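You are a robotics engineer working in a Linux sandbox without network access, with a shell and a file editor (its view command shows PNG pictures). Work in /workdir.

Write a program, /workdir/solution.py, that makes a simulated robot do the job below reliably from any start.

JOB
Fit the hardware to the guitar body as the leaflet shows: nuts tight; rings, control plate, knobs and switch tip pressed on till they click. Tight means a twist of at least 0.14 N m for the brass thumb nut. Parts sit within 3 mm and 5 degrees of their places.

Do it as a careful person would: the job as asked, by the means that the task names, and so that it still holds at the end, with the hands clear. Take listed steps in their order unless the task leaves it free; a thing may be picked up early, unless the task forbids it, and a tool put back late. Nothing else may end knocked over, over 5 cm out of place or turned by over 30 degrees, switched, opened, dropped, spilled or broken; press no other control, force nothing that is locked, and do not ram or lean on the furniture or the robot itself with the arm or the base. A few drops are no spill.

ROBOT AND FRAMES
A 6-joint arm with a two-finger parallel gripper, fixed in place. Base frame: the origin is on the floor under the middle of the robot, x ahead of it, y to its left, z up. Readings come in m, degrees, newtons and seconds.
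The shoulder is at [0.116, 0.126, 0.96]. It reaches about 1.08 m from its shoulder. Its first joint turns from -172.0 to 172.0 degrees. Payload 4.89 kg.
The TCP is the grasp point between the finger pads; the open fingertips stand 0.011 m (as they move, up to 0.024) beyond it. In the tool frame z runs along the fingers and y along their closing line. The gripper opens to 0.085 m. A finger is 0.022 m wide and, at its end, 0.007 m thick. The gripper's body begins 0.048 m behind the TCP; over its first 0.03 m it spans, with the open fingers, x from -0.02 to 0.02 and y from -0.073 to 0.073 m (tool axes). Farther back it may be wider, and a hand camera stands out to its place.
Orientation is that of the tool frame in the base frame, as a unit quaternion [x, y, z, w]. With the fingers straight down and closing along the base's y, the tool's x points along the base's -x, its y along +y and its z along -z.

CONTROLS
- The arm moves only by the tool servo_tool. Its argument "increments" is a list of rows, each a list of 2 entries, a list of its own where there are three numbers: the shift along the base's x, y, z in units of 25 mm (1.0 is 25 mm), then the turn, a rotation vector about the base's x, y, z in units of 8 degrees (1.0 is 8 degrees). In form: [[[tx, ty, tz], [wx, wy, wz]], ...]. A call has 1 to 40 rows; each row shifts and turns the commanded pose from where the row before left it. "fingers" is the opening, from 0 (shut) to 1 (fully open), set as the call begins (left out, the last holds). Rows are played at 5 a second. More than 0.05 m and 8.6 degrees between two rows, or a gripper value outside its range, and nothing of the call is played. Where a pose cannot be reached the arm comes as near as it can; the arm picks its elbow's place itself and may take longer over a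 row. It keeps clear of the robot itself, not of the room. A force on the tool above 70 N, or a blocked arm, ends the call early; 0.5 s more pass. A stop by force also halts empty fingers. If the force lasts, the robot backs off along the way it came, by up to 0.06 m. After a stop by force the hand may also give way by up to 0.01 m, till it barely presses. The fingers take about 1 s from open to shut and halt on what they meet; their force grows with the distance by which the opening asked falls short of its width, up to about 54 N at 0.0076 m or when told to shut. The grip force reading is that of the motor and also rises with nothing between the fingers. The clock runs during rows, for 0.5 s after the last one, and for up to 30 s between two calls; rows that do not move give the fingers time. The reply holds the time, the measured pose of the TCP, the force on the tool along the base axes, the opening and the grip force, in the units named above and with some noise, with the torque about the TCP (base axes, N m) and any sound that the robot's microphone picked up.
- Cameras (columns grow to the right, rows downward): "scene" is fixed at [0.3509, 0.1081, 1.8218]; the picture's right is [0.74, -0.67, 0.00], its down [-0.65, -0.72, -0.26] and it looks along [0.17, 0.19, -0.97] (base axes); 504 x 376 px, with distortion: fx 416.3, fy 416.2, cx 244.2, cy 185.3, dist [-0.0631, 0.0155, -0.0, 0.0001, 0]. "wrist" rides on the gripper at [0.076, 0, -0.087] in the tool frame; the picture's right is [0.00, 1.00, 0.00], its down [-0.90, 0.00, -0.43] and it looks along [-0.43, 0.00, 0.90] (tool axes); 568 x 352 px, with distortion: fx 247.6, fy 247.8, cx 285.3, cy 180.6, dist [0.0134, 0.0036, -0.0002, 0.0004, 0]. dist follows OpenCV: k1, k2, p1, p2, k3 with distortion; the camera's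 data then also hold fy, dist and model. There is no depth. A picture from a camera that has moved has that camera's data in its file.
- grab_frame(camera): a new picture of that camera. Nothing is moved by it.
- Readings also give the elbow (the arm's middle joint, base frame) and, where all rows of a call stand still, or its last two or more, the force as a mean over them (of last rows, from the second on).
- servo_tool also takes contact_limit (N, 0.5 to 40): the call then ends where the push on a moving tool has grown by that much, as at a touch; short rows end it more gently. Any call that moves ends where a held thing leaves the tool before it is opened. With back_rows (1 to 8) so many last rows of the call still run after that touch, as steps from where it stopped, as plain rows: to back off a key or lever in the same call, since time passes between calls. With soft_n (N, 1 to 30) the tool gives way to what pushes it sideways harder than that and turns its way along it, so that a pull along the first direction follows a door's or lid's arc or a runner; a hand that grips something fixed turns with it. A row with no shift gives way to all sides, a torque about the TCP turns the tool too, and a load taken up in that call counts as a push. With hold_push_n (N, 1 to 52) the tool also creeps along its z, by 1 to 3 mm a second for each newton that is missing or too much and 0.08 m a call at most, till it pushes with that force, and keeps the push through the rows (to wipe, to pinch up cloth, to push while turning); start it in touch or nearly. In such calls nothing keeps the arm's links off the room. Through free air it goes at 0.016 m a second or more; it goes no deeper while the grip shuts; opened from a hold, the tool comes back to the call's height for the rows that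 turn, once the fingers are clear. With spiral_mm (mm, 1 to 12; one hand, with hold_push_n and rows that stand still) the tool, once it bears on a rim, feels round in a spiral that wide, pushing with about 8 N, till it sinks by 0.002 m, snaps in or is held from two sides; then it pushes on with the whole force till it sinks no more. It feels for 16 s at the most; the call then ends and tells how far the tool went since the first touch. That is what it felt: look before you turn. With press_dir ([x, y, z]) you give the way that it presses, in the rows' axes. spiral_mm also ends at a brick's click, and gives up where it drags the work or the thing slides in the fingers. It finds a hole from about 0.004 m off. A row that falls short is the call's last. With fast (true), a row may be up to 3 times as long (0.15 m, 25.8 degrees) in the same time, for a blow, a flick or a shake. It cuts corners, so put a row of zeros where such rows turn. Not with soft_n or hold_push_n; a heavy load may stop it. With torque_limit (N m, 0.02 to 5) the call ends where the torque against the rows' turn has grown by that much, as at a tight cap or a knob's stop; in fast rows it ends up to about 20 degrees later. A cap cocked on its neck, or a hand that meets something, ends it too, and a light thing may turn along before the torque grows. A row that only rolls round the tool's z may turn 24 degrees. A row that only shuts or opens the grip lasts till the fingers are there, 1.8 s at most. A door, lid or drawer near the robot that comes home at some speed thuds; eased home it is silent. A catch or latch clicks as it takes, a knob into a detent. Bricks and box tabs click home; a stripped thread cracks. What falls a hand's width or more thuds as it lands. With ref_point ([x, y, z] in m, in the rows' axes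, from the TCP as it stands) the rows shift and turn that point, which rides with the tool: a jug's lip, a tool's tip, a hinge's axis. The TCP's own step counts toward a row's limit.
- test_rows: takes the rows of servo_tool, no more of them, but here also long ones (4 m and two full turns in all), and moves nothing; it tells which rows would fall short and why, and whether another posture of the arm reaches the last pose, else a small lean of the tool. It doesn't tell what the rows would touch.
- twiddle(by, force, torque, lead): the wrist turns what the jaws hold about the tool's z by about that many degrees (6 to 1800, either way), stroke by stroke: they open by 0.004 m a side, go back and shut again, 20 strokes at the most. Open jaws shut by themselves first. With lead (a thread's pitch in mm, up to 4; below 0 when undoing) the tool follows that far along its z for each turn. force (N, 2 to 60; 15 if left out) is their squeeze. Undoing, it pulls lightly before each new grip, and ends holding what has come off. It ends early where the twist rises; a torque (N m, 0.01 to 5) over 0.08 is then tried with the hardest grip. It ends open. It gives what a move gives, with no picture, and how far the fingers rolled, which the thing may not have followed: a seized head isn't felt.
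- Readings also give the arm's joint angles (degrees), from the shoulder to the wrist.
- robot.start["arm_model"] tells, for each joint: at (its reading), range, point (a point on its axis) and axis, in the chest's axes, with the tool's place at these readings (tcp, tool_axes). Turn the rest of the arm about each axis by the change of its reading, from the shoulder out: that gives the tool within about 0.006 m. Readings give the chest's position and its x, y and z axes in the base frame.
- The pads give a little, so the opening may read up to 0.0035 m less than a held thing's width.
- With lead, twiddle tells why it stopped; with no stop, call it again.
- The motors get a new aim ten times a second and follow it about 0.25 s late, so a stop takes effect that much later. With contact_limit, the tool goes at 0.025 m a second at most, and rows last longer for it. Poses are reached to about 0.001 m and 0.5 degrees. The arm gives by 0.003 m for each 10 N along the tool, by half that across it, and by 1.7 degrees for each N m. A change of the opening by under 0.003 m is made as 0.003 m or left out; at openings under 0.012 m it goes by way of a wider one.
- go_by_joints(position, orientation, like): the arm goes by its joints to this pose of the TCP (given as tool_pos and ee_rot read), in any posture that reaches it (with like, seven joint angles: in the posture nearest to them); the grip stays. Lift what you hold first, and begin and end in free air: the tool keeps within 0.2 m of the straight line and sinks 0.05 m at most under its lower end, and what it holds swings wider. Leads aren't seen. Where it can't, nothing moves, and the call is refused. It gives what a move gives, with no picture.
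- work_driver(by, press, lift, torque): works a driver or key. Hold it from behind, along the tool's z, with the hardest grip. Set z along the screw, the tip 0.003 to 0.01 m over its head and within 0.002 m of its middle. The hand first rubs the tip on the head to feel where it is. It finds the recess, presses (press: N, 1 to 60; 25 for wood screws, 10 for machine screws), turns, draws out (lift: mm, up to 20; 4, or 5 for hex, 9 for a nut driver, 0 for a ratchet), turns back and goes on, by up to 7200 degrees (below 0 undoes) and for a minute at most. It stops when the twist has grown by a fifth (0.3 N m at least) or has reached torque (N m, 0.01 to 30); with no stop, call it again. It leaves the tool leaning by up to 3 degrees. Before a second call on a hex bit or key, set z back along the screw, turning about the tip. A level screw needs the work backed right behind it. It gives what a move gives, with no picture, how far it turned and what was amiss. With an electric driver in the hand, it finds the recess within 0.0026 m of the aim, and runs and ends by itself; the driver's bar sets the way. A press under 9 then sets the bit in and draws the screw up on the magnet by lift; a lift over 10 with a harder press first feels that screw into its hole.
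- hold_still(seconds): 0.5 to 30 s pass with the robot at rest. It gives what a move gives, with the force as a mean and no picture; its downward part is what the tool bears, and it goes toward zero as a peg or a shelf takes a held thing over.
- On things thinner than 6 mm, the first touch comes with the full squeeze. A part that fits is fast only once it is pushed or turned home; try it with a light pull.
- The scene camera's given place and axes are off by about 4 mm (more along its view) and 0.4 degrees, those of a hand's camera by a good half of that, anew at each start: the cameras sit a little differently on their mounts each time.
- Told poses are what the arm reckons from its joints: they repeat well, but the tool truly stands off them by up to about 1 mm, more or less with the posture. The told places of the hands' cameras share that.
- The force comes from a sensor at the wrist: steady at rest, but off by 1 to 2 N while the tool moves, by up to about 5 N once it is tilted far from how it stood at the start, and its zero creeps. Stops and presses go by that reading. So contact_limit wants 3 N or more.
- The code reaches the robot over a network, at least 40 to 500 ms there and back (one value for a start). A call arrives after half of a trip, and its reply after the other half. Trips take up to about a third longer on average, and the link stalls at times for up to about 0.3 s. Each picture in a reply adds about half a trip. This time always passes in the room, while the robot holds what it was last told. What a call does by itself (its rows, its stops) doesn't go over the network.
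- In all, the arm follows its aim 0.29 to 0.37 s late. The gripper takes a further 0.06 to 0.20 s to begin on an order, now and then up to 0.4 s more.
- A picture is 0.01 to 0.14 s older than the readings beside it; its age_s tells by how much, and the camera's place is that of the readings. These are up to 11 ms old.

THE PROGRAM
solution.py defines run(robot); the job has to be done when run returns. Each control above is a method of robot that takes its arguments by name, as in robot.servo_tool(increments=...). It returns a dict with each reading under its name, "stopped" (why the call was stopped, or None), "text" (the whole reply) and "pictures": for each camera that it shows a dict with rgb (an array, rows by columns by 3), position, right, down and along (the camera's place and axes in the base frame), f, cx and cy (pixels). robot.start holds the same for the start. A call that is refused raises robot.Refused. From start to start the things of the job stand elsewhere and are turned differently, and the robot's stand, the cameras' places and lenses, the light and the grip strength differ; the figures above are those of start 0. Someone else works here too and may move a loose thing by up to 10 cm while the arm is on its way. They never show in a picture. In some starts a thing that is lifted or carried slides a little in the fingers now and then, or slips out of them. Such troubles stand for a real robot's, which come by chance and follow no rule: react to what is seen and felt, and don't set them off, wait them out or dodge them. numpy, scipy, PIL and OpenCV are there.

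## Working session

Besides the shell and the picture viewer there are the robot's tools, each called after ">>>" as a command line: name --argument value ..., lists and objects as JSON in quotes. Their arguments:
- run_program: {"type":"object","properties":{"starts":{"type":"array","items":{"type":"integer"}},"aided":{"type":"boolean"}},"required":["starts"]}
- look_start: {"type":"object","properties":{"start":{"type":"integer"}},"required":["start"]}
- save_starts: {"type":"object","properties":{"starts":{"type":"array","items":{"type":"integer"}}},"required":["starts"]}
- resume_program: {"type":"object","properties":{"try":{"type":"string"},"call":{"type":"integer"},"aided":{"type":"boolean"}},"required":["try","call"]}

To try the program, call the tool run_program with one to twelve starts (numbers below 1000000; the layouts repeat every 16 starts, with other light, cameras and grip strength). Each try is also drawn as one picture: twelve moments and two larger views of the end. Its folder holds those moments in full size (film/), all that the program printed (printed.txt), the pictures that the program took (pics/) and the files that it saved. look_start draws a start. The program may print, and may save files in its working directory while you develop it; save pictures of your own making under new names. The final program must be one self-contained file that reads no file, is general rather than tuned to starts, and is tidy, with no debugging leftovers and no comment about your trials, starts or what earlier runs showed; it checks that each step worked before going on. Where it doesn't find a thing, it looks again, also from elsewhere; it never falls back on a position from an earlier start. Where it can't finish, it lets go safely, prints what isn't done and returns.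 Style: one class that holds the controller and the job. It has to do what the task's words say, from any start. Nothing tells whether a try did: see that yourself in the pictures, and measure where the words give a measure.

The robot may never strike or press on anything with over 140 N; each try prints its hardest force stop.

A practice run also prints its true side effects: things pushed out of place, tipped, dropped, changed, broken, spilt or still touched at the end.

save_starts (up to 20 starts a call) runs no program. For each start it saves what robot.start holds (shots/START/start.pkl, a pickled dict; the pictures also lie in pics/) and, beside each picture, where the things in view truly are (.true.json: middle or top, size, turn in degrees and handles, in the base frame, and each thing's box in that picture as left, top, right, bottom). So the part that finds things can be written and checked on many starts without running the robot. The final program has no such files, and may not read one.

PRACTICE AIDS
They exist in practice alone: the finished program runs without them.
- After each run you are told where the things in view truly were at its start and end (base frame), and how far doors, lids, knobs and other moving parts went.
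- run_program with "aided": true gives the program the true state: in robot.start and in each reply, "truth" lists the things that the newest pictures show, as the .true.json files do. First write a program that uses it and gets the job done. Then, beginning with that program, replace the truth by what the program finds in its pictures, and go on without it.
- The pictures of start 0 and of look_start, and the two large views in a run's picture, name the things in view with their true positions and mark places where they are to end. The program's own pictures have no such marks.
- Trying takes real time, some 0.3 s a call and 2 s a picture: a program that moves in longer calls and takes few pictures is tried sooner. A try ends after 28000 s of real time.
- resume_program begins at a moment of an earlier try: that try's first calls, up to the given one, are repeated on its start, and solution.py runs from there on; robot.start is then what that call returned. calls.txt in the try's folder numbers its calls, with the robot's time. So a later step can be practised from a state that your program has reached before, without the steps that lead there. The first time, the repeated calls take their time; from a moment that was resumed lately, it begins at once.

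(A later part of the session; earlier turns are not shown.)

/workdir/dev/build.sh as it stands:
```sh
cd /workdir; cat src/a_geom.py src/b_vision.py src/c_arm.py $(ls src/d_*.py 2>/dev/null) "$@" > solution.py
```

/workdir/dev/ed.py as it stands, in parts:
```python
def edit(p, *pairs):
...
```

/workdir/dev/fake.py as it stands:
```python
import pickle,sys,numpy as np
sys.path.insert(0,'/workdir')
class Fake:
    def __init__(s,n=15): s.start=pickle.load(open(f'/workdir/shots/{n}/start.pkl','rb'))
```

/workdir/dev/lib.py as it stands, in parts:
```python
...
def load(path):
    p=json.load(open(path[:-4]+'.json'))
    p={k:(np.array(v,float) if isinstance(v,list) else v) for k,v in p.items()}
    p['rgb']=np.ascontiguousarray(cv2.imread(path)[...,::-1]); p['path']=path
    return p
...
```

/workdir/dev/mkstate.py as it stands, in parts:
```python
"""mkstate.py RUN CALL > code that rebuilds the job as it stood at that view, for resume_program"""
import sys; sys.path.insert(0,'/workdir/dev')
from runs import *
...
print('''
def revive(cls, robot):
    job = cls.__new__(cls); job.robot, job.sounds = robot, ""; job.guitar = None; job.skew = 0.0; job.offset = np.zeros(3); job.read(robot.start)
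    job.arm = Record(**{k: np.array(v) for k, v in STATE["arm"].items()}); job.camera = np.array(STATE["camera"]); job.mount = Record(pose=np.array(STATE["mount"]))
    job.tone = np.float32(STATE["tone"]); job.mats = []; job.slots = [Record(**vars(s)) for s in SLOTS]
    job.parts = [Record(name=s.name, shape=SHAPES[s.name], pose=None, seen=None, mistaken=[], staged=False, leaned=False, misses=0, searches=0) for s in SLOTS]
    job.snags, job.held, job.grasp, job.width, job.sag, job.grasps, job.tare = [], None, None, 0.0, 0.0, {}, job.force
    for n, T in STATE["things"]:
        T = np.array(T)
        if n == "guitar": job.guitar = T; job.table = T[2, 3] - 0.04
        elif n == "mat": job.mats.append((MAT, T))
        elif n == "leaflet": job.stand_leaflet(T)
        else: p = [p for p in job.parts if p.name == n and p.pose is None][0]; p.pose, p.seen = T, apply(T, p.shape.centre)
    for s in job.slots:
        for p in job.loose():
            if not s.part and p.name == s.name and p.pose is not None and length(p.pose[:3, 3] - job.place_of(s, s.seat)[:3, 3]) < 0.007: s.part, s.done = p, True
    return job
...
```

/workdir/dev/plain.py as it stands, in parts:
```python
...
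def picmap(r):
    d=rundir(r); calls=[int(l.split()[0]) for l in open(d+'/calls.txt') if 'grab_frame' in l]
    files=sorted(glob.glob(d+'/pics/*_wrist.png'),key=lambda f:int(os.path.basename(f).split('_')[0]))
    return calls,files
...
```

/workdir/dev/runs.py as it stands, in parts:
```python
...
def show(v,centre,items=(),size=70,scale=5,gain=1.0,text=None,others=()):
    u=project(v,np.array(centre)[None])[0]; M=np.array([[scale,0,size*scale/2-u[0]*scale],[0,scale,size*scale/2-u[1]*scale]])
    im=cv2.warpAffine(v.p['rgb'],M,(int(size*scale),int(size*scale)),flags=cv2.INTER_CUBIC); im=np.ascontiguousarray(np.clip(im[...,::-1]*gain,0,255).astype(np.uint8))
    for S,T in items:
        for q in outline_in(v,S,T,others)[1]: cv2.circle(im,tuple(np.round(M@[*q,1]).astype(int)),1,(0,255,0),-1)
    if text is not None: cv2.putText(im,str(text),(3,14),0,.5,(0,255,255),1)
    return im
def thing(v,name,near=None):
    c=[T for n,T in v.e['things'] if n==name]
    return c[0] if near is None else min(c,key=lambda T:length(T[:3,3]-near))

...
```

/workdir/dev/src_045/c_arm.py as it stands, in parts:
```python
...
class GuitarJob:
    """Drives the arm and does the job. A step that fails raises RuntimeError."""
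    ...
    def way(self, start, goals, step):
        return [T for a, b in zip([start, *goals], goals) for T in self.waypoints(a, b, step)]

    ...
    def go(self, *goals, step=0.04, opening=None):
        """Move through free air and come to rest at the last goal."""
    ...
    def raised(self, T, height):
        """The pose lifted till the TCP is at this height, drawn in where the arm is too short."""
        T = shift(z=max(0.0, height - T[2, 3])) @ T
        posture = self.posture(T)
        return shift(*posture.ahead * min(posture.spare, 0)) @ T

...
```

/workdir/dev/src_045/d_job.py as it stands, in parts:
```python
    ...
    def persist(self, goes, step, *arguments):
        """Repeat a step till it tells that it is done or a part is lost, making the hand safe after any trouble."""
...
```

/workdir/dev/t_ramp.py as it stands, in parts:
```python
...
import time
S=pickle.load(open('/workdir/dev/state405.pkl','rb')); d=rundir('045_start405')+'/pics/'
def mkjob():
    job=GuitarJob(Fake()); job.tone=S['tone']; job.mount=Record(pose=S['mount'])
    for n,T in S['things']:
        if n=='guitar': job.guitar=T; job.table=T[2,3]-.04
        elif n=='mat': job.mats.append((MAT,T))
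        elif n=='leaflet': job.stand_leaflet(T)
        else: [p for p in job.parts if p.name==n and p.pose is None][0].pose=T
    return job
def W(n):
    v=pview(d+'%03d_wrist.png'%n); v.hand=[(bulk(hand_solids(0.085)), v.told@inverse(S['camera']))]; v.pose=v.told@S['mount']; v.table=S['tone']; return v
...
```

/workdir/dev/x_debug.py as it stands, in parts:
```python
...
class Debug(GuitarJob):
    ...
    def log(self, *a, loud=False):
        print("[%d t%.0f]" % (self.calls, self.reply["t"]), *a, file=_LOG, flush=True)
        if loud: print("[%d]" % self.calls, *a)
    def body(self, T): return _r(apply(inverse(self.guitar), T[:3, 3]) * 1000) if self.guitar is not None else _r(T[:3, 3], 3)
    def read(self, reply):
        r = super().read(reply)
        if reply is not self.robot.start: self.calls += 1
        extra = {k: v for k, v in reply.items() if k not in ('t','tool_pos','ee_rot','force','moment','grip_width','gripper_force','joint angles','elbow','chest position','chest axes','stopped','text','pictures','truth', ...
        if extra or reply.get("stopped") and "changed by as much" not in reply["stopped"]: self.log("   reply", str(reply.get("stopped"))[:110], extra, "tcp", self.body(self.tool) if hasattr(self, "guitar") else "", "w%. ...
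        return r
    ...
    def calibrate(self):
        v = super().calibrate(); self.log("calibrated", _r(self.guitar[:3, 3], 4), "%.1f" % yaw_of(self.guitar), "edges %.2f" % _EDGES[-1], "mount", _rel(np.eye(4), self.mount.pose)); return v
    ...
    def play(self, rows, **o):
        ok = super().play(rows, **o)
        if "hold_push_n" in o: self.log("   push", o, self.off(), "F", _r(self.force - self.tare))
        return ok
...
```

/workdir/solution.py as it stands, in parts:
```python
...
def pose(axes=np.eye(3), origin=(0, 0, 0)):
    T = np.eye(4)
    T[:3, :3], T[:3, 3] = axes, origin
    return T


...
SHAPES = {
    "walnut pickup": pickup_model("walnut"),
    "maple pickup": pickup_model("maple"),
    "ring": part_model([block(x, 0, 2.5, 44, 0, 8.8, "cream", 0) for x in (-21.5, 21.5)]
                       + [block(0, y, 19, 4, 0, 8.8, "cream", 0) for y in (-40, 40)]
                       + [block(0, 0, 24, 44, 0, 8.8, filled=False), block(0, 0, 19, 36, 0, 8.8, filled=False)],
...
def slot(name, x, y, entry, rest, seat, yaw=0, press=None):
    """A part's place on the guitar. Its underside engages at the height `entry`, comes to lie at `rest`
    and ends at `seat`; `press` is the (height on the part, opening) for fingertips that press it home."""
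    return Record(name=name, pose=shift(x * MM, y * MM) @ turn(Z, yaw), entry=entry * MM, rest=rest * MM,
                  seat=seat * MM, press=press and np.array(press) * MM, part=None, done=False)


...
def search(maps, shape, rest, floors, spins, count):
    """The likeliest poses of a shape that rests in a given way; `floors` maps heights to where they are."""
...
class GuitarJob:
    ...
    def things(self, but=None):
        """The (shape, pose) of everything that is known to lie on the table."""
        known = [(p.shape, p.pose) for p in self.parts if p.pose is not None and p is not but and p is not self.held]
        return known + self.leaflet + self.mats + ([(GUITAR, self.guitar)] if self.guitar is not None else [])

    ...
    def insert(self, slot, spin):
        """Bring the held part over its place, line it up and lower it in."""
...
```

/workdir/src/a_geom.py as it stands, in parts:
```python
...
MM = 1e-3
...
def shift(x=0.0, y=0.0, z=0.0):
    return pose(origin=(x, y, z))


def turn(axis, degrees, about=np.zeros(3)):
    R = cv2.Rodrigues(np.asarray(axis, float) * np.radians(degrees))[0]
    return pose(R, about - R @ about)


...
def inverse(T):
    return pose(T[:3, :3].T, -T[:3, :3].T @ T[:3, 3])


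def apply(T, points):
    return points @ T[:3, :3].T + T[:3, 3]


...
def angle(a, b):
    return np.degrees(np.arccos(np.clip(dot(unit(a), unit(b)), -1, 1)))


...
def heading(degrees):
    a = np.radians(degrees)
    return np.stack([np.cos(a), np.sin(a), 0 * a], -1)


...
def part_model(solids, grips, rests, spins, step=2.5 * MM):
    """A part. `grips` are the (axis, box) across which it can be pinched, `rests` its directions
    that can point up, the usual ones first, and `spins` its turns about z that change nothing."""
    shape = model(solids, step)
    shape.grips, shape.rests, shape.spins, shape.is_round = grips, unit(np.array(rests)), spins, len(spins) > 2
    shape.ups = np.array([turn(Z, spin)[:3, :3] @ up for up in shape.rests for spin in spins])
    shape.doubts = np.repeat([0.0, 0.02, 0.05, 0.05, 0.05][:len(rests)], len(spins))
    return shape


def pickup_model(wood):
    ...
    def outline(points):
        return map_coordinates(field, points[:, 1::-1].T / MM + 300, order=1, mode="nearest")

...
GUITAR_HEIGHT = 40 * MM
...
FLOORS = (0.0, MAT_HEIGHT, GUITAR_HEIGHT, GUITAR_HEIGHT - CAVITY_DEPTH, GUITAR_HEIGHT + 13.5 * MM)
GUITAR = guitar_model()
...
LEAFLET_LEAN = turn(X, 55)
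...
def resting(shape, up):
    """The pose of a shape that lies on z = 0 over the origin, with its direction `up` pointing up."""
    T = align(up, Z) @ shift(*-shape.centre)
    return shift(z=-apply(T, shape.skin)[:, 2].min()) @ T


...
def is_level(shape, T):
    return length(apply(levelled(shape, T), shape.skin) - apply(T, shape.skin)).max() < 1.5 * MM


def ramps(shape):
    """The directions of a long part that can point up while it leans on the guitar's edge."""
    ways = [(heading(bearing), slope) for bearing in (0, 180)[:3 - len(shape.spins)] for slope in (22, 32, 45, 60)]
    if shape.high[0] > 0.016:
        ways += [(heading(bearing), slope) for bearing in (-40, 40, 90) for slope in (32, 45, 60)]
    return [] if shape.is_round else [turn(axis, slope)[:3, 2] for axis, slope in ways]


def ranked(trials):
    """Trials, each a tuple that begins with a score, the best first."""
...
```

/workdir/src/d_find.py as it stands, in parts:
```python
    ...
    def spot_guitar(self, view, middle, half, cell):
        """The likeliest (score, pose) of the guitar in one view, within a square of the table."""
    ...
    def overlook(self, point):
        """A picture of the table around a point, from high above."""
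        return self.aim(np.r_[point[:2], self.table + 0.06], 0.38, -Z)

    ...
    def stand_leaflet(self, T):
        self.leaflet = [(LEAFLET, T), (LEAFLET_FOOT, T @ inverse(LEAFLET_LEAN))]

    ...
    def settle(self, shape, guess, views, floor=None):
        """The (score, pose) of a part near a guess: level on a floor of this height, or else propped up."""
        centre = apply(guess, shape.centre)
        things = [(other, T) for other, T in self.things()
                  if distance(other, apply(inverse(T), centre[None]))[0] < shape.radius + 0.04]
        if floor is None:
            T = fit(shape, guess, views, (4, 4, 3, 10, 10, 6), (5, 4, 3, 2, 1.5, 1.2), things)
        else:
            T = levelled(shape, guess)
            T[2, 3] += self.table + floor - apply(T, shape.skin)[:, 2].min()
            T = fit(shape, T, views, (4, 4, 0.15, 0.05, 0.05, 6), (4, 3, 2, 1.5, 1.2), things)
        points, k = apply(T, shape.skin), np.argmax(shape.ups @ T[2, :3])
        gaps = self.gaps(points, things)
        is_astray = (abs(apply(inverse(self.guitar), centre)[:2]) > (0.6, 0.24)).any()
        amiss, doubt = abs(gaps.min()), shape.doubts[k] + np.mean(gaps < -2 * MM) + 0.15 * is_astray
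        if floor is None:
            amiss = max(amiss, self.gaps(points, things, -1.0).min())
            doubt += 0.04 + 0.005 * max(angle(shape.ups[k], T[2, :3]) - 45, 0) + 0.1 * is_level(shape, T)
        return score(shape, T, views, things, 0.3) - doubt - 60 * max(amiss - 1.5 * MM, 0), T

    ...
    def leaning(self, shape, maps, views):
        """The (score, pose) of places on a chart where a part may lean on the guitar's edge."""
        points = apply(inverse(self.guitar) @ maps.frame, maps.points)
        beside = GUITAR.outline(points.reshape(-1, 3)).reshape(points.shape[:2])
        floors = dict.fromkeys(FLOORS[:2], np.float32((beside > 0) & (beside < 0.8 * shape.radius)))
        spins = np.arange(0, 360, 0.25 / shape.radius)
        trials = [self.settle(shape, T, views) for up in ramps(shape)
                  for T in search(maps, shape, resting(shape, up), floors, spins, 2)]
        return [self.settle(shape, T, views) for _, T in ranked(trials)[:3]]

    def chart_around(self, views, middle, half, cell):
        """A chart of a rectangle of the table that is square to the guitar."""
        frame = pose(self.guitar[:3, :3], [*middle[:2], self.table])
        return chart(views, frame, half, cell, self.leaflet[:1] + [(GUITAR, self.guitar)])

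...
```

```bash
cd /workdir && cat > /tmp/e.py <<'EOF'
import sys; sys.path.insert(0,'dev')
from ed import edit
edit('src/a_geom.py',
 ("""def ramps(shape):
    \"\"\"The directions of a long part that can point up while it leans on the guitar's edge.\"\"\"
    ways = [(heading(bearing), slope) for bearing in (0, 180)[:3 - len(shape.spins)] for slope in (22, 32, 45, 60)]
    if shape.high[0] > 0.016:
        ways += [(heading(bearing), slope) for bearing in (-40, 40, 90) for slope in (32, 45, 60)]
    return [] if shape.is_round else [turn(axis, slope)[:3, 2] for axis, slope in ways]


""",""),
 ("""that can point up, the usual ones first, and `spins` its turns about z that change nothing.\"\"\"""",
  """that can point up, the usual ones first, and `spins` its turns about z that change nothing.
    A long part also gets `ramps`, the directions that can point up while it leans on something.\"\"\""""),
 ("""[:len(rests)], len(spins))
""","""[:len(rests)], len(spins))
    bearings = (0, 180) if len(spins) == 1 else (0, -40, 40, 90) if shape.high[0] > 0.016 else (0,)
    shape.ramps = [turn(heading(b), slope)[:3, 2] for b in bearings for slope in (22, 32, 45, 60) if not shape.is_round]
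"""))
edit('src/d_find.py',
 ("""            doubt += 0.04 + 0.005 * max(angle(shape.ups[k], T[2, :3]) - 45, 0) + 0.1 * is_level(shape, T)
""","""            ups = [shape.ups[k], *(turn(Z, spin)[:3, :3] @ up for up in shape.ramps for spin in shape.spins)]
            doubt += 0.04 + 0.02 * max(angle(np.array(ups), T[2, :3]).min() - 45, 0) + 0.1 * is_level(shape, T)
"""),
 ("""may lean on the guitar's edge.\"\"\"
        points = apply(inverse(self.guitar) @ maps.frame, maps.points)
        beside = GUITAR.outline(points.reshape(-1, 3)).reshape(points.shape[:2])
        floors = dict.fromkeys(FLOORS[:2], np.float32((beside > 0) & (beside < 0.8 * shape.radius)))
        spins = np.arange(0, 360, 0.25 / shape.radius)
        trials = [self.settle(shape, T, views) for up in ramps(shape)
                  for T in search(maps, shape, resting(shape, up), floors, spins, 2)]
""","""may lean on the guitar or on another thing.\"\"\"
        grid, floors = apply(maps.frame, maps.points[::2, ::2]), {}
        for height in FLOORS[:3]:
            gaps = self.gaps(grid + (height + 0.012) * Z, self.things(), -1.0, shape.radius)
            is_beside = (gaps > -5 * MM) & (gaps < 0.8 * shape.radius)
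            floors[height] = cv2.resize(np.float32(is_beside), maps.points.shape[1::-1])
        trials = [self.settle(shape, T, views) for up in shape.ramps
                  for T in search(maps, shape, resting(shape, up), floors, np.arange(0, 360, 0.25 / shape.radius), 2)]
"""))
EOF
python /tmp/e.py && bash dev/build.sh && awk 'length>120' solution.py; cd dev && python t_ramp.py; cat stress.sh drops.sh; cat x_stress.py 2>/dev/null; ls
```

```text
(407, 410) 30.4s ['0.54 [0.39  0.586 0.784] t27', '0.54 [0.39  0.586 0.784] t27', '0.54 [0.39  0.586 0.784] t27', '0.11 [0.315 0.457 0.755] t66']
   polish 0.54 [0.39  0.586 0.784] t27 2.1s lie 0.54
(412, 414) 32.4s ['0.64 [0.39  0.586 0.784] t27', '0.64 [0.39  0.586 0.784] t27', '0.64 [0.39  0.586 0.784] t27', '0.16 [0.406 0.572 0.793] t148']
   polish 0.64 [0.39  0.586 0.784] t27 2.2s lie 0.64
(421, 423) 26.8s ['0.23 [0.601 0.803 0.811] t24', '0.20 [0.598 0.802 0.816] t39', '0.20 [0.59  0.793 0.814] t21', '0.14 [0.638 0.699 0.76 ] t128']
   polish 0.43 [0.604 0.806 0.81 ] t157 3.2s lie 0.43
# stress.sh SEED DROPS ONLY(python) FAST
cd /workdir; echo "SEED, DROPS, ONLY, FAST = ${1:-0}, ${2:-1}, ${3:-None}, ${4:-True}" > /tmp/cfg.py; sed 's/default_rng(SEED)/default_rng([SEED, int(time.time())])/' dev/x_stress.py > /tmp/xs.py; bash dev/build.sh dev/x_debug.py /tmp/cfg.py /tmp/xs.py; python3 -c "import solution"
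#!/bin/bash
# what followed each drop
for r in "$@"; do echo "--- $r"; grep -E "DROP|TROUBLE|HUNT|SHOVE|GAVE|   close|\] pick |\] done|FAR|Error|end t|force on|thud" runs/$r/log.txt | python3 -c "
import sys,re
on=False; out=''
for l in sys.stdin:
    m=re.match(r'\[(\d+) t\d+\]\s+(.*)',l) or ['','','CRASH']; c,t=m[1],m[2]
    if t.startswith('DROP') or (not on and re.match('TROUBLE|SHOVE|GAVE|HUNT|.*FAR|.*force on',t)):
        if out: print(out)
        on=True; out=c+' '+(re.sub(r'\.\d','',t.split(' row')[0])[:90])+':'; continue
    if not on: continue
    if t.startswith('close'): m=re.search(r'(\S+) (\[.*\] t\d+|None)',t); out+=' c%s(%s)'%(m[1][1:],m[2].split()[-1])
    elif t.startswith('pick'): out+=' P'+re.search(r'tilt (\S+)',t)[1]+'s'*('shallow' in t)
    elif t.startswith('TROUBLE'): out+='' if 'slipped' in t else ' !%s[%s]'%(c,' '.join(t.split()[-3:]))
    elif t.startswith('done'): print(out,'OK'); out=''; on=False
    elif t.startswith('GAVE'): print(out,'GAVE UP',c); out=''; on=False
    else: out+=' '+('FORCE '+c if 'force on' in t else t.split()[0] if t.split()[0].isupper() else t[-20:])
print(out)
"; done


# ================= development only: forced drops =================
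_RNG = np.random.default_rng(SEED)
class Stress(Debug):
    armed = None; dropped = {}
    def pick(self, part, plan, views):
        super().pick(part, plan, views)
        n = self.dropped.get(id(self.slot), 0)
        self.armed = _RNG.uniform(0, 1) if n < DROPS and (ONLY is None or part.name in ONLY) else None
    def move(self, *goals, step=0.04, **options):
        if self.held and self.armed is not None and not options:
            poses = self.way(self.tool, goals, step)
            rows = [self.row(b[:3, 3] - a[:3, 3], rotation_between(a, b)) for a, b in zip([self.tool] + poses, poses)] + [self.STILL]
            late = self.armed > 0.8
            if len(goals) > 1 and not late or len(goals) == 1 and late:
                moving = [k for k, r in enumerate(rows) if np.abs(r[0]).max() > 0.1 or np.abs(r[1]).max() > 0.2] or [0]
                k = moving[min(int(self.armed / 0.8 * len(moving)), len(moving) - 1)] if not late else 0
                self.armed = None; self.dropped[id(self.slot)] = self.dropped.get(id(self.slot), 0) + 1
                if k: self.play(rows[:k])
                self.log("DROP", self.held.name, self.body(self.tool @ inverse(self.grasp)), "row", k, "of", len(rows))
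                self.read(self.robot.servo_tool(increments=rows[k:k + 3], fingers=min((self.width + 7 * MM) / self.FULL_OPENING, 1)))
                self.play([self.STILL] * 4, fingers=max(self.width - self.SQUEEZE, 0) / self.FULL_OPENING)
                return False if self.reply["stopped"] else super().move(*goals[-2:], step=step)
        return super().move(*goals, step=step, **options)
    def tighten(self, slot):
        if not FAST: return super().tighten(slot)
    def do(self):
        self.persist(2, self.survey)
        for slot in self.slots:
            if not self.persist(9, self.fill, slot):
                self.log("GAVE UP", slot.name, loud=True)
                if slot.name == "control plate": break
        self.attempt(self.go, self.raised(self.tool, self.table + 0.25))
Debug.attempt = lambda self, step, *a: _quiet(self, step, *a)
def _quiet(self, step, *a):
    try: return bool(step(*a))
    except (RuntimeError, self.robot.Refused) as e:
        if step.__name__ != "fill": self.log("TROUBLE in", step.__name__, e, loud=True)
_log = Debug.log
Debug.log = lambda self, *a, loud=False: _log(self, *a, loud=loud and not str(a[0]).startswith(("HUNT", "inspect")))
Debug = Stress
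a.png
all_a.pkl
all_b.pkl
b.png
base.py
bench.py
bodyfit.pkl
brief.sh
build.sh
cache_0.pkl
cache_1.pkl
cache_10.pkl
cache_11.pkl
cache_12.pkl
cache_13.pkl
cache_14.pkl
cache_15.pkl
cache_2.pkl
cache_3.pkl
cache_4.pkl
cache_5.pkl
cache_6.pkl
cache_7.pkl
cache_8.pkl
cache_9.pkl
colstat.py
core0.py
data.py
drops.sh
ed.py
fake.py
fitbody.py
fitparts.py
fitsmall.py
grid.py
ik.py
ins.py
k.txt
lib.py
log.txt
margins.py
mkstate.py
mos.py
mos0.png
mos1.png
o1.txt
o2.txt
plain.py
runs.py
small_a.pkl
small_b.pkl
solution_017.py
spot0.pkl
spot1.pkl
spot10.pkl
spot11.pkl
spot12.pkl
spot13.pkl
spot14.pkl
spot15.pkl
spot2.pkl
spot3.pkl
spot4.pkl
spot5.pkl
spot6.pkl
spot7.pkl
spot8.pkl
spot9.pkl
src_041
src_042
src_044
src_045
src_v0
src_v1
state405.pkl
state405.py
stress.sh
t1.py
t10.py
t11.py
t12.py
t2.py
t3.py
t4.py
t5.py
t6.py
t7.py
t8.py
t9.py
t_guitar.py
t_plan.py
t_ramp.py
t_search.py
t_show.py
t_spot.py
t_tip.py
tr.py
trace.py
x_cam.py
x_collect.py
x_debug.py
x_manip.py
x_probe.py
x_step.py
x_stress.py
x_topple.py
x_torque.py
```

```bash
cd /workdir && cat > /tmp/e.py <<'EOF'
import sys; sys.path.insert(0,'dev')
from ed import edit
edit('src/d_find.py',
 ("""may lean on the guitar or on another thing.\"\"\"
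        grid, floors = apply(maps.frame, maps.points[::2, ::2]), {}
""","""may lean on the guitar or on what is fitted to it.\"\"\"
        grid, floors = apply(maps.frame, maps.points[::2, ::2]), {}
        props = [(GUITAR, self.guitar)] + [(slot.part.shape, slot.part.pose) for slot in self.slots if slot.part]
"""),
 ("""self.gaps(grid + (height + 0.012) * Z, self.things(), -1.0, shape.radius)""","""self.gaps(grid + (height + 0.012) * Z, props, -1.0, shape.radius)"""))
edit('dev/t_ramp.py',("""    return job
""","""    for s,p in list(zip(job.slots,job.parts))[:8]: s.part=p; s.done=True
    return job
"""))
EOF
python /tmp/e.py && bash dev/build.sh && awk 'length>120' solution.py; cd dev && cat > t_ramp2.py <<'EOF'
from t_ramp import *
c,f=picmap('045_start405'); nums=[int(os.path.basename(x).split('_')[0]) for x in f[1:]]
nums=[n for n in nums if n>=407][:44]
job=mkjob(); shape=SHAPES['control plate']
k=int(sys.argv[1])
for a,b in list(zip(nums[::2],nums[1::2]))[k::2][:8]:
    views=[W(a),W(b)]
    pts=[v.pose[:3,3]+v.pose[:3,2]*(v.pose[2,3]-.79)/-v.pose[2,2] for v in views]; place=np.mean(pts,0)
    t=time.process_time(); maps=job.chart_around(views,place,(.17,.17),1.5*MM); c=job.leaning(shape,maps,views)
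    print(a,b,apply(inverse(job.guitar),place).round(2)[:2],'%.1fs'%(time.process_time()-t),['%.2f %s t%d'%(v,apply(T,shape.centre).round(3),angle(T[:3,2],Z)) for v,T in c[:2]],flush=True)
EOF
(python t_ramp2.py 0 > o1.txt & python t_ramp2.py 1 > o2.txt; wait); cat o1.txt o2.txt | sort -n
```

```text
407 410 [-0.11 -0.07] 13.3s ['0.54 [0.39  0.586 0.784] t27', '0.54 [0.39  0.586 0.784] t27']
412 414 [-0.18 -0.1 ] 14.3s ['0.64 [0.39  0.586 0.784] t27', '0.64 [0.39  0.586 0.784] t27']
416 418 [-0.   -0.08] 12.2s ['-0.01 [0.412 0.534 0.829] t61', '0.00 [0.423 0.535 0.829] t60']
421 423 [-0.19  0.09] 12.4s ['0.35 [0.389 0.586 0.783] t26', '0.35 [0.389 0.586 0.783] t26']
425 427 [-0.02  0.05] 13.7s ['0.08 [0.432 0.569 0.808] t30', '0.05 [0.44  0.575 0.809] t25']
429 432 [-0.4  -0.13] 0.1s []
434 436 [ 0.18 -0.1 ] 13.5s ['-0.00 [0.601 0.469 0.811] t20', '0.01 [0.586 0.434 0.824] t43']
438 440 [-0.38  0.11] 13.0s ['0.05 [0.397 0.612 0.787] t32', '-0.02 [0.392 0.62  0.778] t27']
443 445 [0.18 0.09] 14.3s ['-0.07 [0.607 0.452 0.816] t33', '0.00 [0.648 0.432 0.81 ] t20']
447 449 [ 0.37 -0.1 ] 13.3s ['-0.01 [0.739 0.35  0.78 ] t26', '-0.19 [0.776 0.373 0.778] t31']
451 453 [0.39 0.11] 12.6s ['-0.06 [0.791 0.389 0.817] t34', '-0.02 [0.776 0.373 0.777] t32']
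455 458 [-0.59 -0.08] 0.1s []
460 462 [-0.59  0.12] 0.1s []
464 466 [ 0.59 -0.06] 0.1s []
468 470 [0.58 0.11] 0.1s []
472 474 [-0.13 -0.07] 15.8s ['0.63 [0.39  0.586 0.784] t27', '0.63 [0.39  0.586 0.784] t27']
```

>>> save_starts --starts '[405]'

```text
shots/405: start.pkl, pics/000_scene.true.json, pics/000_wrist.true.json
```

```bash
cd /workdir && cat > dev/x_rim.py <<'EOF'


# ================= development only: forced drops at the guitar's rim or over fitted parts =================
_RNG = np.random.default_rng(int(time.time()))
class Rim(Debug):
    armed = None; dropped = {}
    def pick(self, part, plan, views):
        super().pick(part, plan, views)
        n = self.dropped.get(id(self.slot), 0)
        self.armed = _RNG.uniform(0.1, 0.6) * part.shape.radius if n < DROPS and not part.shape.is_round else None
    def move(self, *goals, step=0.04, **options):
        if self.held and self.armed is not None and not options and len(goals) > 1:
            poses = self.way(self.tool, goals, step)
            fine = self.way(self.tool, goals, 0.002)
            cs = np.array([apply(inverse(self.guitar) @ T @ inverse(self.grasp), self.held.shape.centre) for T in fine])
            out = GUITAR.outline(cs)
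            if out[0] > self.armed > out.min():
                T = fine[np.argmax(out < self.armed)]
                self.armed = None; self.dropped[id(self.slot)] = self.dropped.get(id(self.slot), 0) + 1
                super().move(goals[0], T, step=step)
                self.log("DROP", self.held.name, self.body(self.tool @ inverse(self.grasp)), "out %.0f" % (out[np.argmax(out < 9)] * 0))
                self.read(self.robot.servo_tool(increments=[self.STILL] * 3, fingers=min((self.width + 9 * MM) / self.FULL_OPENING, 1)))
                self.play([self.STILL] * 4, fingers=max(self.width - self.SQUEEZE, 0) / self.FULL_OPENING)
                return False if self.reply["stopped"] else super().move(*goals[-2:], step=step)
        return super().move(*goals, step=step, **options)
EOF
python - <<'EOF' > /tmp/st.py
import sys; sys.path.insert(0,'/workdir/dev')
from runs import *
from fake import Fake
S=pickle.load(open('/workdir/dev/state405.pkl','rb')); j=GuitarJob(Fake(405))
print("\n\nSTATE =",dict(things=[(n,T.round(6).tolist()) for n,T in S['things']],tone=S['tone'].tolist(),mount=S['mount'].tolist(),camera=j.camera.tolist(),arm={k:np.array(v).tolist() for k,v in vars(j.arm).items()}))
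src=open('/workdir/dev/mkstate.py').read(); print(src[src.index('def revive'):src.rindex("''')")])
print('''
DROPS = 0
def run(robot):
    job = revive(Rim, robot)
    job.parts[8].seen = job.tool[:3, 3]
    try:
        job.calibrate()
        job.persist(14, job.fill, job.slots[8])
    finally:
        pickle.dump(job.views, open("views.pkl", "wb")); job.log("end t%.0f cpu %.0f" % (job.reply["t"], time.process_time()), loud=True)
''')
EOF
bash dev/build.sh dev/x_debug.py dev/x_rim.py /tmp/st.py && python -c "import solution"
```

```text
(no output)
```

>>> resume_program --try "045_start405" --call 359

```text
start 405: the program ran to its end; ended at 1292 s after 62 calls; force stops 0; side effects: none; picture: runs/047_start405/film.png
truly, at the start (base frame, m): guitar body middle [0.579, 0.488, 0.773], turned -45.0 degrees; maple pickup middle [0.847, 0.317, 0.762], turned -18.0 degrees; walnut pickup middle [0.894, 0.236, 0.76], turned -110.0 degrees; bridge middle [0.3, 0.774, 0.747], turned 137.0 degrees; tailpiece middle [0.394, 0.741, 0.755], turned -45.0 degrees; pickup ring middle [0.701, 0.247, 0.753], turned -167.0 degrees; pickup ring middle [0.774, 0.188, 0.753], turned -45.0 degrees; brass thumb nut middle [0.414, 0.612, 0.746], turned 163.0 degrees; brass thumb nut middle [0.523, 0.741, 0.746], turned 161.0 degrees; control plate middle [0.329, 0.675, 0.764], turned -45.0 degrees; wooden knob middle [0.24, 0.601, 0.749], turned 122.0 degrees; wooden knob middle [0.22, 0.644, 0.757], turned -120.0 degrees; switch tip middle [0.237, 0.716, 0.746], turned 120.0 degrees; hardware board middle [0.346, 0.693, 0.744], turned -45.0 degrees
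truly, at the end (base frame, m): guitar body middle [0.579, 0.488, 0.773], turned -45.0 degrees; maple pickup middle [0.625, 0.444, 0.781], turned -45.0 degrees; walnut pickup middle [0.574, 0.496, 0.781], turned -45.0 degrees; bridge middle [0.536, 0.533, 0.791], turned 135.0 degrees; tailpiece middle [0.501, 0.566, 0.788], turned -45.0 degrees; pickup ring middle [0.573, 0.496, 0.785], turned -45.0 degrees; pickup ring middle [0.626, 0.443, 0.785], turned 135.0 degrees; brass thumb nut middle [0.473, 0.537, 0.8], turned 77.0 degrees; brass thumb nut middle [0.531, 0.595, 0.8], turned 137.0 degrees; control plate middle [0.466, 0.467, 0.784], turned -45.0 degrees; wooden knob middle [0.24, 0.601, 0.749], turned 122.0 degrees; wooden knob middle [0.223, 0.64, 0.757], turned -120.0 degrees; switch tip middle [0.237, 0.716, 0.746], turned 120.0 degrees; hardware board middle [0.349, 0.69, 0.744], turned -45.0 degrees; guitar leaflet middle [0.791, 0.699, 0.873], turned -44.0 degrees; pickup board middle [0.785, 0.255, 0.744], turned -45.0 degrees
[15] HUNT control plate 3
[62] end t1292 cpu 67
```

```bash
cd /workdir && cut -c1-170 runs/047_start405/log.txt | sed -n 5,22p; cat > /tmp/st2.py <<'EOF'

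DROPS = 2
def run(robot):
    job = Rim(robot)
    try:
        job.persist(2, job.survey)
        for slot in job.slots:
            if not SHAPES[slot.name].is_round and not job.persist(10, job.fill, slot):
                job.log("GAVE UP", slot.name, loud=True)
                for p in job.parts: p.searches = 0
    finally:
        pickle.dump(job.views, open("views.pkl", "wb")); job.log("end t%.0f cpu %.0f" % (job.reply["t"], time.process_time()), loud=True)
_log = Debug.log
Debug.log = lambda self, *a, loud=False: _log(self, *a, loud=loud and not str(a[0]).startswith(("HUNT", "inspect")))
EOF
bash dev/build.sh dev/x_debug.py dev/x_rim.py /tmp/st2.py && python -c "import solution"
```

```text
[15 t1142] ==== fill control plate
[15 t1142] HUNT control plate 3
[19 t1155]    cand control plate ['0.51 [0.39, 0.586, 0.783] t27', '0.51 [0.39, 0.586, 0.783] t27']
[23 t1192]    close control plate 0.59 [0.39, 0.586, 0.784] t27 2
[23 t1192] pick contro [0.39, 0.586, 0.784] t27 c17 w30+12 tilt 27/0 tip [0.0, 0.0, 7.6] 
[27 t1229]    lower [-209.7, -66.3, 48.8] -> [-208.7, -66.9, 21.8] free F [0.5, 0.5, -0.7]
[31 t1235]    picked w29.9 edges [0.71, 0.68] moved [0.1, -0.3, 0.2] off [-0.2, 0.0, -0.2, 0.0, 0.1, 0.0]
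[31 t1235] insert control plate
[33 t1238]    inhand [-0.7, 0.0, -0.0] [-0.1, 0.1, -0.1] [0.56, 0.53, 0.5, 0.34, 0.19, 0.55, 0.55, 0.31, 0.5, 0.21, 0.18] w29.9 d [-0.2, 0.8, -0.1] 
[33 t1238]    guitar [1.1, 0.0, 0.0, 0.0, 0.0, -0.3] [0.6]
[35 t1240]    inhand [-0.0, 0.1, -0.1] [-0.0, 0.2, -0.0] [0.57, 0.58, 0.57, 0.56, 0.27, 0.57, 0.57, 0.54, 0.48, 0.27, 0.22] w29.9 d [-0.4, 0.7, 0.2] 
[35 t1240]    guitar [-0.4, -0.5, 0.0, 0.0, 0.0, 0.0] [0.49]
[42 t1253]    lower [-0.2, -0.2, 2.1, -0.2, -0.2] -> [-0.2, -0.2, -7.2, -0.2, -0.2] free F [0.2, 0.1, 0.9]
[48 t1265]    guitar [-1.1, 0.5, 0.0, 0.0, 0.0, 0.5] [0.5]
[48 t1265] inspect control plate True 0.69 [-0.1, 0.4, -8.8, 0.1, -0.1, -0.5]
[52 t1277]    lower [-65.4, -95.8, 50.2] -> [-65.6, -95.5, 27.8] touch F [-0.3, 0.3, 0.9]
[53 t1279]    push {'hold_push_n': 25} [-65.8, -94.7, 27.2] F [-2.8, -2.6, 21.7]
[55 t1283]    reply None {'heard': 'snap'} tcp [-65.4, -94.9, 26.2] w15.1 F [-4.9, -6.5, 38.1]
```

>>> resume_program --try "045_start402" --call 0

```text
refused: call: 1 to 531 in that try
```

>>> save_starts --starts '[402,403]'

```text
shots/402: start.pkl, pics/000_scene.true.json, pics/000_wrist.true.json
shots/403: start.pkl, pics/000_scene.true.json, pics/000_wrist.true.json
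```

```bash
cd /workdir && cat > dev/mkrim.py <<'EOF'
import sys; sys.path.insert(0,'/workdir/dev')
from runs import *
from fake import Fake
n,x,y=int(sys.argv[1]),float(sys.argv[2]),float(sys.argv[3]); j=GuitarJob(Fake(n))
print("\n\nSTATE =",dict(things=[],tone=[0,0,0],mount=np.eye(4).tolist(),camera=j.camera.tolist(),arm={k:np.array(v).tolist() for k,v in vars(j.arm).items()}))
src=open('/workdir/dev/mkstate.py').read(); print(src[src.index('def revive'):src.rindex("''')")])
print('''
def _find(self):
    point = np.array([%f, %f, 0.78]); self.go(self.raised(self.tool, self.table + 0.3))
    _, self.guitar = self.spot_guitar(self.overlook(point), point, 0.4, 4 * MM)
    self.stand_leaflet(self.guitar @ shift(0, 0.16, -GUITAR_HEIGHT) @ LEAFLET_LEAN)
Rim.find_guitar = _find
''' % (x,y))
print(open('/tmp/st2.py').read().replace("job = Rim(robot)","job = revive(Rim, robot); job.table = 0.74; job.tone = None; job.leaflet = []"))
EOF
bash dev/build.sh && python dev/mkrim.py 402 0.565 0.473 > /tmp/st3.py && bash dev/build.sh dev/x_debug.py dev/x_rim.py /tmp/st3.py && python -c "import solution"
```

```text
(no output)
```

>>> resume_program --try "045_start402" --call 1

```text
start 402: the program ran to its end; ended at 2151 s after 718 calls; force stops 1, the hardest at 86 N; side effects: none; picture: runs/049_start402/film.png
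truly, at the start (base frame, m): guitar body middle [0.565, 0.473, 0.773], turned -42.0 degrees; maple pickup middle [0.822, 0.35, 0.762], turned -47.0 degrees; walnut pickup middle [0.95, 0.28, 0.757], turned -51.0 degrees; bridge middle [0.356, 0.803, 0.756], turned -112.0 degrees; tailpiece middle [0.395, 0.741, 0.755], turned -45.0 degrees; pickup ring middle [0.736, 0.292, 0.753], turned 95.0 degrees; pickup ring middle [0.815, 0.215, 0.753], turned 131.0 degrees; brass thumb nut middle [0.317, 0.704, 0.755], turned -45.0 degrees; brass thumb nut middle [0.431, 0.876, 0.746], turned -109.0 degrees; control plate middle [0.351, 0.624, 0.764], turned -36.0 degrees; wooden knob middle [0.24, 0.718, 0.748], turned 32.0 degrees; wooden knob middle [0.3, 0.777, 0.748], turned 47.0 degrees; switch tip middle [0.257, 0.622, 0.755], turned -148.0 degrees; pickup board middle [0.795, 0.27, 0.744], turned -47.0 degrees
truly, at the end (base frame, m): guitar body middle [0.565, 0.473, 0.773], turned -42.0 degrees; maple pickup middle [0.615, 0.431, 0.781], turned -42.0 degrees; walnut pickup middle [0.559, 0.481, 0.781], turned 139.0 degrees; bridge middle [0.52, 0.515, 0.791], turned 138.0 degrees; tailpiece middle [0.484, 0.547, 0.788], turned -41.0 degrees; pickup ring middle [0.559, 0.481, 0.785], turned 138.0 degrees; pickup ring middle [0.614, 0.431, 0.785], turned 138.0 degrees; brass thumb nut middle [0.317, 0.704, 0.755], turned -45.0 degrees; brass thumb nut middle [0.431, 0.876, 0.746], turned -109.0 degrees; control plate middle [0.453, 0.446, 0.784], turned -42.0 degrees; wooden knob middle [0.24, 0.718, 0.748], turned 32.0 degrees; wooden knob middle [0.3, 0.777, 0.748], turned 47.0 degrees; switch tip middle [0.255, 0.623, 0.755], turned 131.0 degrees; hardware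 board middle [0.346, 0.693, 0.744], turned -45.0 degrees; guitar leaflet middle [0.772, 0.686, 0.873], turned -51.0 degrees; pickup board middle [0.795, 0.27, 0.744], turned -47.0 degrees
Trouble: the walnut pickup has slipped out of the fingers
Trouble: the walnut pickup has slipped out of the fingers
Trouble: the maple pickup has slipped out of the fingers
Trouble: the maple pickup has slipped out of the fingers
Trouble: the ring has slipped out of the fingers
Trouble: 'NoneType' object is not subscriptable
Trouble: the ring has slipped out of the fingers
Trouble: the ring has slipped out of the fingers
Trouble: the ring has slipped out of the fingers
Trouble: the tailpiece has slipped out of the fingers
Trouble: the tailpiece has slipped out of the fingers
Trouble: the bridge has slipped out of the fingers
Trouble: the bridge has slipped out of the fingers
Trouble: the control plate has slipped out of the fingers
Trouble: 'NoneType' object is not subscriptable
Trouble: the control plate has slipped out of the fingers
Trouble: 'NoneType' object is not subscriptable
[718] end t2151 cpu 578
```

```bash
cd /workdir; bash dev/build.sh; bash dev/drops.sh 049_start402; grep -n -B8 -A6 "force on\|above 70\|stopped by" runs/049_start402/log.txt | cut -c1-220 | head -60
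```

```text
--- 049_start402
49 DROP walnut pickup [193, 49, 23] out 0: HUNT c.41(t179) c.40(t179) P15/75 c.75(t89) P25/65 c.03(t0) P0/0
119 DROP walnut pickup [176, -64, 20] out 0: HUNT c.58(t48) P49/0 OK
170 DROP maple pickup [179, 45, 21] out 0: HUNT c.43(t89) P55/35
200 DROP maple pickup [182, 39, 67] out 0: HUNT c.58(t89) P20/70 c.78(t0) P0/0 OK
273 DROP ring [171, -15, 36] out 0: HUNT HUNT c.28(t0) c.87(t0) c.88(t0) P0/0
314 DROP ring [180, 15, 36] out 0: HUNT c.54(t0) P0/0 c.48(t0) P0/0 OK
401 DROP ring [188, 21, 35] out 0: HUNT c.87(t0) P0/0
423 DROP ring [170, 16, 36] out 0: HUNT c.78(t31) P31/0 FORCE 468 OK
483 DROP tailpiece [-189, 34, 45] out 0: HUNT c.70(t0) P8/0
505 DROP tailpiece [-179, 30, 47] out 0: HUNT c.72(t0) P0/0 OK
553 DROP bridge [-191, 43, 45] out 0: HUNT c.65(t0) P8/0
574 DROP bridge [-178, 42, 46] out 0: HUNT c.53(t90) P0/50 c.65(t0) P0/0 OK
648 DROP control plate [-200, -51, 36] out 0: HUNT c.54(t24) P25/0
671 DROP control plate [-190, -58, 34] out 0: HUNT c.56(t23) P24/0 OK

199-[447 t1336]    inhand [0.0, 0.0, -0.0] [-0.1, 0.0, -0.0] [0.79, 0.79, 0.39, 0.4, 0.4, 0.79, 0.79, 0.37, 0.4, 0.41, 0.34] w48.1 d [0.0, 0.7, 0.1] 
200-[447 t1336]    guitar [0.3, 0.1, -0.0, -0.0, -0.0, 0.0] [0.72]
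201-[451 t1347]    lower [0.1, 0.2, 15.4, 0.2, -0.2] -> [0.2, 0.3, 1.0, 0.2, -0.1] free F [-0.6, -0.5, 4.4]
202-[459 t1362]    guitar [0.3, -0.3, 0.0, 0.0, 0.0, 0.0] [0.65]
203-[459 t1362] inspect ring True 0.79 [-0.1, -0.4, 0.0, 0.0, 0.0, -0.1]
204-[463 t1372]    lower [63.5, -0.5, 35.7] -> [63.4, -0.6, 31.4] free F [-0.5, -0.3, 3.7]
205-[464 t1375]    push {'hold_push_n': 25} [63.8, -0.6, 31.1] F [-5.5, -3.3, 22.5]
206-[466 t1379]    push {'hold_push_n': 40} [63.9, -0.6, 31.0] F [-9.8, -5.4, 38.3]
207:[468 t1382]    reply stopped in row 5: the force on the tool passed its limit at 86 N (the readings are from after the stop); the c {} tcp [63.8, 0.6, 31.9] w41.2 F [-11.4, -8.5, 49.1]
208-[468 t1382]    push {'hold_push_n': 52} [63.8, 0.6, 31.9] F [-11.5, -7.5, 49.0]
209-[470 t1386] done  cpu 34
210-[470 t1386] ==== fill tailpiece
211-[474 t1394]    cand bridge ['0.39 [0.356, 0.805, 0.755] t0', '0.24 [0.366, 0.801, 0.755] t0']
212-[474 t1394]    close tailpiece 0.69 [0.394, 0.742, 0.754] t0 2
213-[474 t1394] pick tailpi [0.394, 0.742, 0.754] t0 c10 w18+12 tilt 0/0 tip [0.0, 0.0, 1.5] 
```

```bash
cd /workdir && grep -E "DROP|cand |==== |HUNT|close " runs/049_start402/log.txt | cut -c1-190 | awk '/DROP ring|DROP control/{n=7} n>0{print; n--}' | head -50
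```

```text
[273 t821] DROP ring [171.6, -15.9, 36.4] out 0
[277 t829] ==== fill ring
[277 t829] HUNT ring 3
[281 t838]    cand ring ['0.76 [0.688, 0.32, 0.744] t0', '0.12 [0.75, 0.371, 0.744] t0']
[287 t860] ==== fill ring
[287 t860] HUNT ring 3
[291 t867]    cand ring ['0.83 [0.815, 0.215, 0.753] t0', '0.74 [0.688, 0.321, 0.744] t0']
[314 t938] DROP ring [180.7, 15.8, 36.2] out 0
[318 t946] ==== fill ring
[318 t946] HUNT ring 3
[322 t957]    cand ring ['0.56 [0.688, 0.32, 0.744] t0', '0.24 [0.759, 0.355, 0.753] t0']
[326 t972]    close ring 0.54 [0.688, 0.32, 0.744] t0 2
[341 t1037] ==== fill ring
[345 t1045]    close ring 1.48 [0.712, 0.261, 0.753] t0 2
[401 t1181] DROP ring [188.2, 21.5, 35.8] out 0
[405 t1189] ==== fill ring
[405 t1189] HUNT ring 3
[409 t1199]    cand ring ['0.89 [0.763, 0.333, 0.753] t0', '0.14 [0.772, 0.306, 0.753] t0']
[413 t1213]    close ring 0.87 [0.763, 0.333, 0.753] t0 2
[423 t1245] DROP ring [170.3, 16.2, 36.4] out 0
[427 t1253] ==== fill ring
[427 t1253] HUNT ring 3
[431 t1267]    cand ring ['0.74 [0.713, 0.36, 0.769] t31', '0.74 [0.713, 0.36, 0.769] t31']
[435 t1294]    close ring 0.78 [0.713, 0.36, 0.769] t31 2
[470 t1386] ==== fill tailpiece
[474 t1394]    cand bridge ['0.39 [0.356, 0.805, 0.755] t0', '0.24 [0.366, 0.801, 0.755] t0']
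[648 t1873] DROP control plate [-200.3, -51.3, 36.4] out 0
[652 t1881] ==== fill control plate
[652 t1881] HUNT control plate 3
[656 t1896]    cand control plate ['0.71 [0.373, 0.575, 0.782] t24', '0.71 [0.373, 0.575, 0.782] t24']
[658 t1931] ==== fill control plate
[662 t1937]    close control plate 0.54 [0.373, 0.575, 0.782] t24 2
[671 t1985] DROP control plate [-190.3, -58.4, 34.1] out 0
[675 t1993] ==== fill control plate
[675 t1993] HUNT control plate 3
[679 t2009]    cand control plate ['0.72 [0.374, 0.577, 0.781] t24', '0.72 [0.374, 0.577, 0.781] t24']
[681 t2043] ==== fill control plate
[685 t2050]    close control plate 0.56 [0.374, 0.577, 0.781] t23 2
```

```bash
cd /workdir && sed -n '/^\[341 /,/^\[470 /p' runs/049_start402/log.txt | grep -vE "inhand|  guitar" | cut -c1-170 | head -60; cat > /tmp/v.py <<'EOF'
import sys; sys.path.insert(0,'/workdir/dev')
from runs import *
V=views('049_start402'); ims=[]
def grab(c,centre): 
    c=min(V.calls,key=lambda k:abs(k-c)); ims.append(show(V[c],centre,size=170,scale=2.6,text=c))
G=thing(V[459],'guitar')
grab(343,[0.712,0.261,0.757]); grab(411,[0.763,0.333,0.757]); grab(433,[0.713,0.36,0.769]); grab(435,[0.713,0.36,0.769])
grab(457,apply(G,np.array([.03,0,.01]))); grab(459,apply(G,np.array([.03,0,.01])))
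cv2.imwrite('/workdir/a.png',np.vstack([np.hstack(ims[:3]),np.hstack(ims[3:])]))
EOF
python /tmp/v.py
```

```text
[341 t1037] staged  cpu 36
[341 t1037] ==== fill ring
[345 t1045]    close ring 1.48 [0.712, 0.261, 0.753] t0 2
[345 t1045] pick ring [0.712, 0.261, 0.753] t0 c14 w48+12 tilt 0/0 tip [0.0, 0.0, 1.3] 
[349 t1063]    lower [251.3, -62.3, 21.9] -> [251.4, -61.5, -5.1] free F [0.3, 0.8, 0.0]
[353 t1070]    picked w48.1 edges [0.82, 0.84] moved [0.3, -0.2, 0.0] off [0.5, 0.0, -0.2, 0.0, -0.2, 0.0]
[353 t1070] insert ring
[362 t1093]    lower [-0.0, -0.2, 16.2, -0.0, -0.1] -> [0.1, 0.2, 1.7, -0.0, -0.1] touch F [0.5, 0.2, 1.3]
[368 t1105] inspect ring True 0.91 [0.6, 0.2, 2.0, -0.2, -0.1, -0.2]
[372 t1115]    lower [-9.3, 0.2, 36.9] -> [-9.1, 0.5, 32.9] touch F [0.7, -0.2, 0.7]
[373 t1118]    push {'hold_push_n': 25} [-9.2, 0.9, 32.7] F [-4.3, -3.3, 22.1]
[375 t1123]    reply None {'heard': 'snap'} tcp [-9.4, 0.5, 31.6] w40.3 F [-8.0, -6.3, 37.9]
[375 t1123]    push {'hold_push_n': 40} [-9.4, 0.5, 31.6] F [-7.8, -5.4, 38.1]
[381 t1132]    reply stopped in row 3: the held thing left the tool; the commanded pose is now the measured one {} tcp [-9.0, -0.9, 45.5] w41.2 F [-0.4, -1.4, -0.7]
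[382 t1133] done snap cpu 8
[382 t1133] ==== fill ring
[386 t1141]    close ring 0.85 [0.811, 0.308, 0.753] t0 2
[390 t1153]    close ring 0.90 [0.811, 0.308, 0.753] t0 2
[390 t1153] pick ring [0.811, 0.308, 0.753] t0 c13 w48+12 tilt 0/0 tip [0.0, 0.0, 1.3] 
[394 t1167]    lower [294.6, 40.1, 22.1] -> [294.5, 40.0, -5.6] free F [-0.2, -0.8, 0.0]
[400 t1178]    picked w48.1 edges [0.84, 0.84] moved [0.0, -0.3, 0.0] off [0.1, 0.0, -0.7, 0.0, -0.1, 0.0]
[400 t1178] insert ring
[401 t1181] DROP ring [188.2, 21.5, 35.8] out 0
[403 t1185] TROUBLE the ring has slipped out of the fingers
[405 t1189] ==== fill ring
[405 t1189] HUNT ring 3
[409 t1199]    cand ring ['0.89 [0.763, 0.333, 0.753] t0', '0.14 [0.772, 0.306, 0.753] t0']
[413 t1213]    close ring 0.87 [0.763, 0.333, 0.753] t0 2
[413 t1213] pick ring [0.763, 0.333, 0.753] t0 c14 w48+12 tilt 0/0 tip [0.0, 0.0, 1.3] 
[417 t1232]    lower [242.4, 26.4, 22.2] -> [242.1, 25.3, -5.7] free F [0.1, 0.0, -0.9]
[422 t1241]    picked w48.1 edges [0.8, 0.81] moved [0.3, -0.4, 0.1] off [-0.6, 0.0, -0.1, 0.0, 0.1, 0.0]
[422 t1241] insert ring
[423 t1245] DROP ring [170.3, 16.2, 36.4] out 0
[425 t1249] TROUBLE the ring has slipped out of the fingers
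[427 t1253] ==== fill ring
[427 t1253] HUNT ring 3
[431 t1267]    cand ring ['0.74 [0.713, 0.36, 0.769] t31', '0.74 [0.713, 0.36, 0.769] t31']
[435 t1294]    close ring 0.78 [0.713, 0.36, 0.769] t31 2
[435 t1294] pick ring [0.713, 0.36, 0.769] t31 c18 w48+12 tilt 31/0 tip [0.0, 0.0, -0.7] 
[439 t1320]    lower [193.0, 9.3, 33.8] -> [194.0, 8.4, 5.7] free F [-0.4, 0.0, 0.4]
[443 t1328]    picked w48.1 edges [0.79, 0.81] moved [0.0, -0.2, -0.1] off [0.4, -0.0, -0.3, -0.0, 0.1, 0.0]
[443 t1328] insert ring
[451 t1347]    lower [0.1, 0.2, 15.4, 0.2, -0.2] -> [0.2, 0.3, 1.0, 0.2, -0.1] free F [-0.6, -0.5, 4.4]
[459 t1362] inspect ring True 0.79 [-0.1, -0.4, 0.0, 0.0, 0.0, -0.1]
[463 t1372]    lower [63.5, -0.5, 35.7] -> [63.4, -0.6, 31.4] free F [-0.5, -0.3, 3.7]
[464 t1375]    push {'hold_push_n': 25} [63.8, -0.6, 31.1] F [-5.5, -3.3, 22.5]
[466 t1379]    push {'hold_push_n': 40} [63.9, -0.6, 31.0] F [-9.8, -5.4, 38.3]
[468 t1382]    reply stopped in row 5: the force on the tool passed its limit at 86 N (the readings are from after the stop); the c {} tcp [63.8, 0.6, 31.9] w41.2 F [-11.
[468 t1382]    push {'hold_push_n': 52} [63.8, 0.6, 31.9] F [-11.5, -7.5, 49.0]
[470 t1386] done  cpu 34
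```

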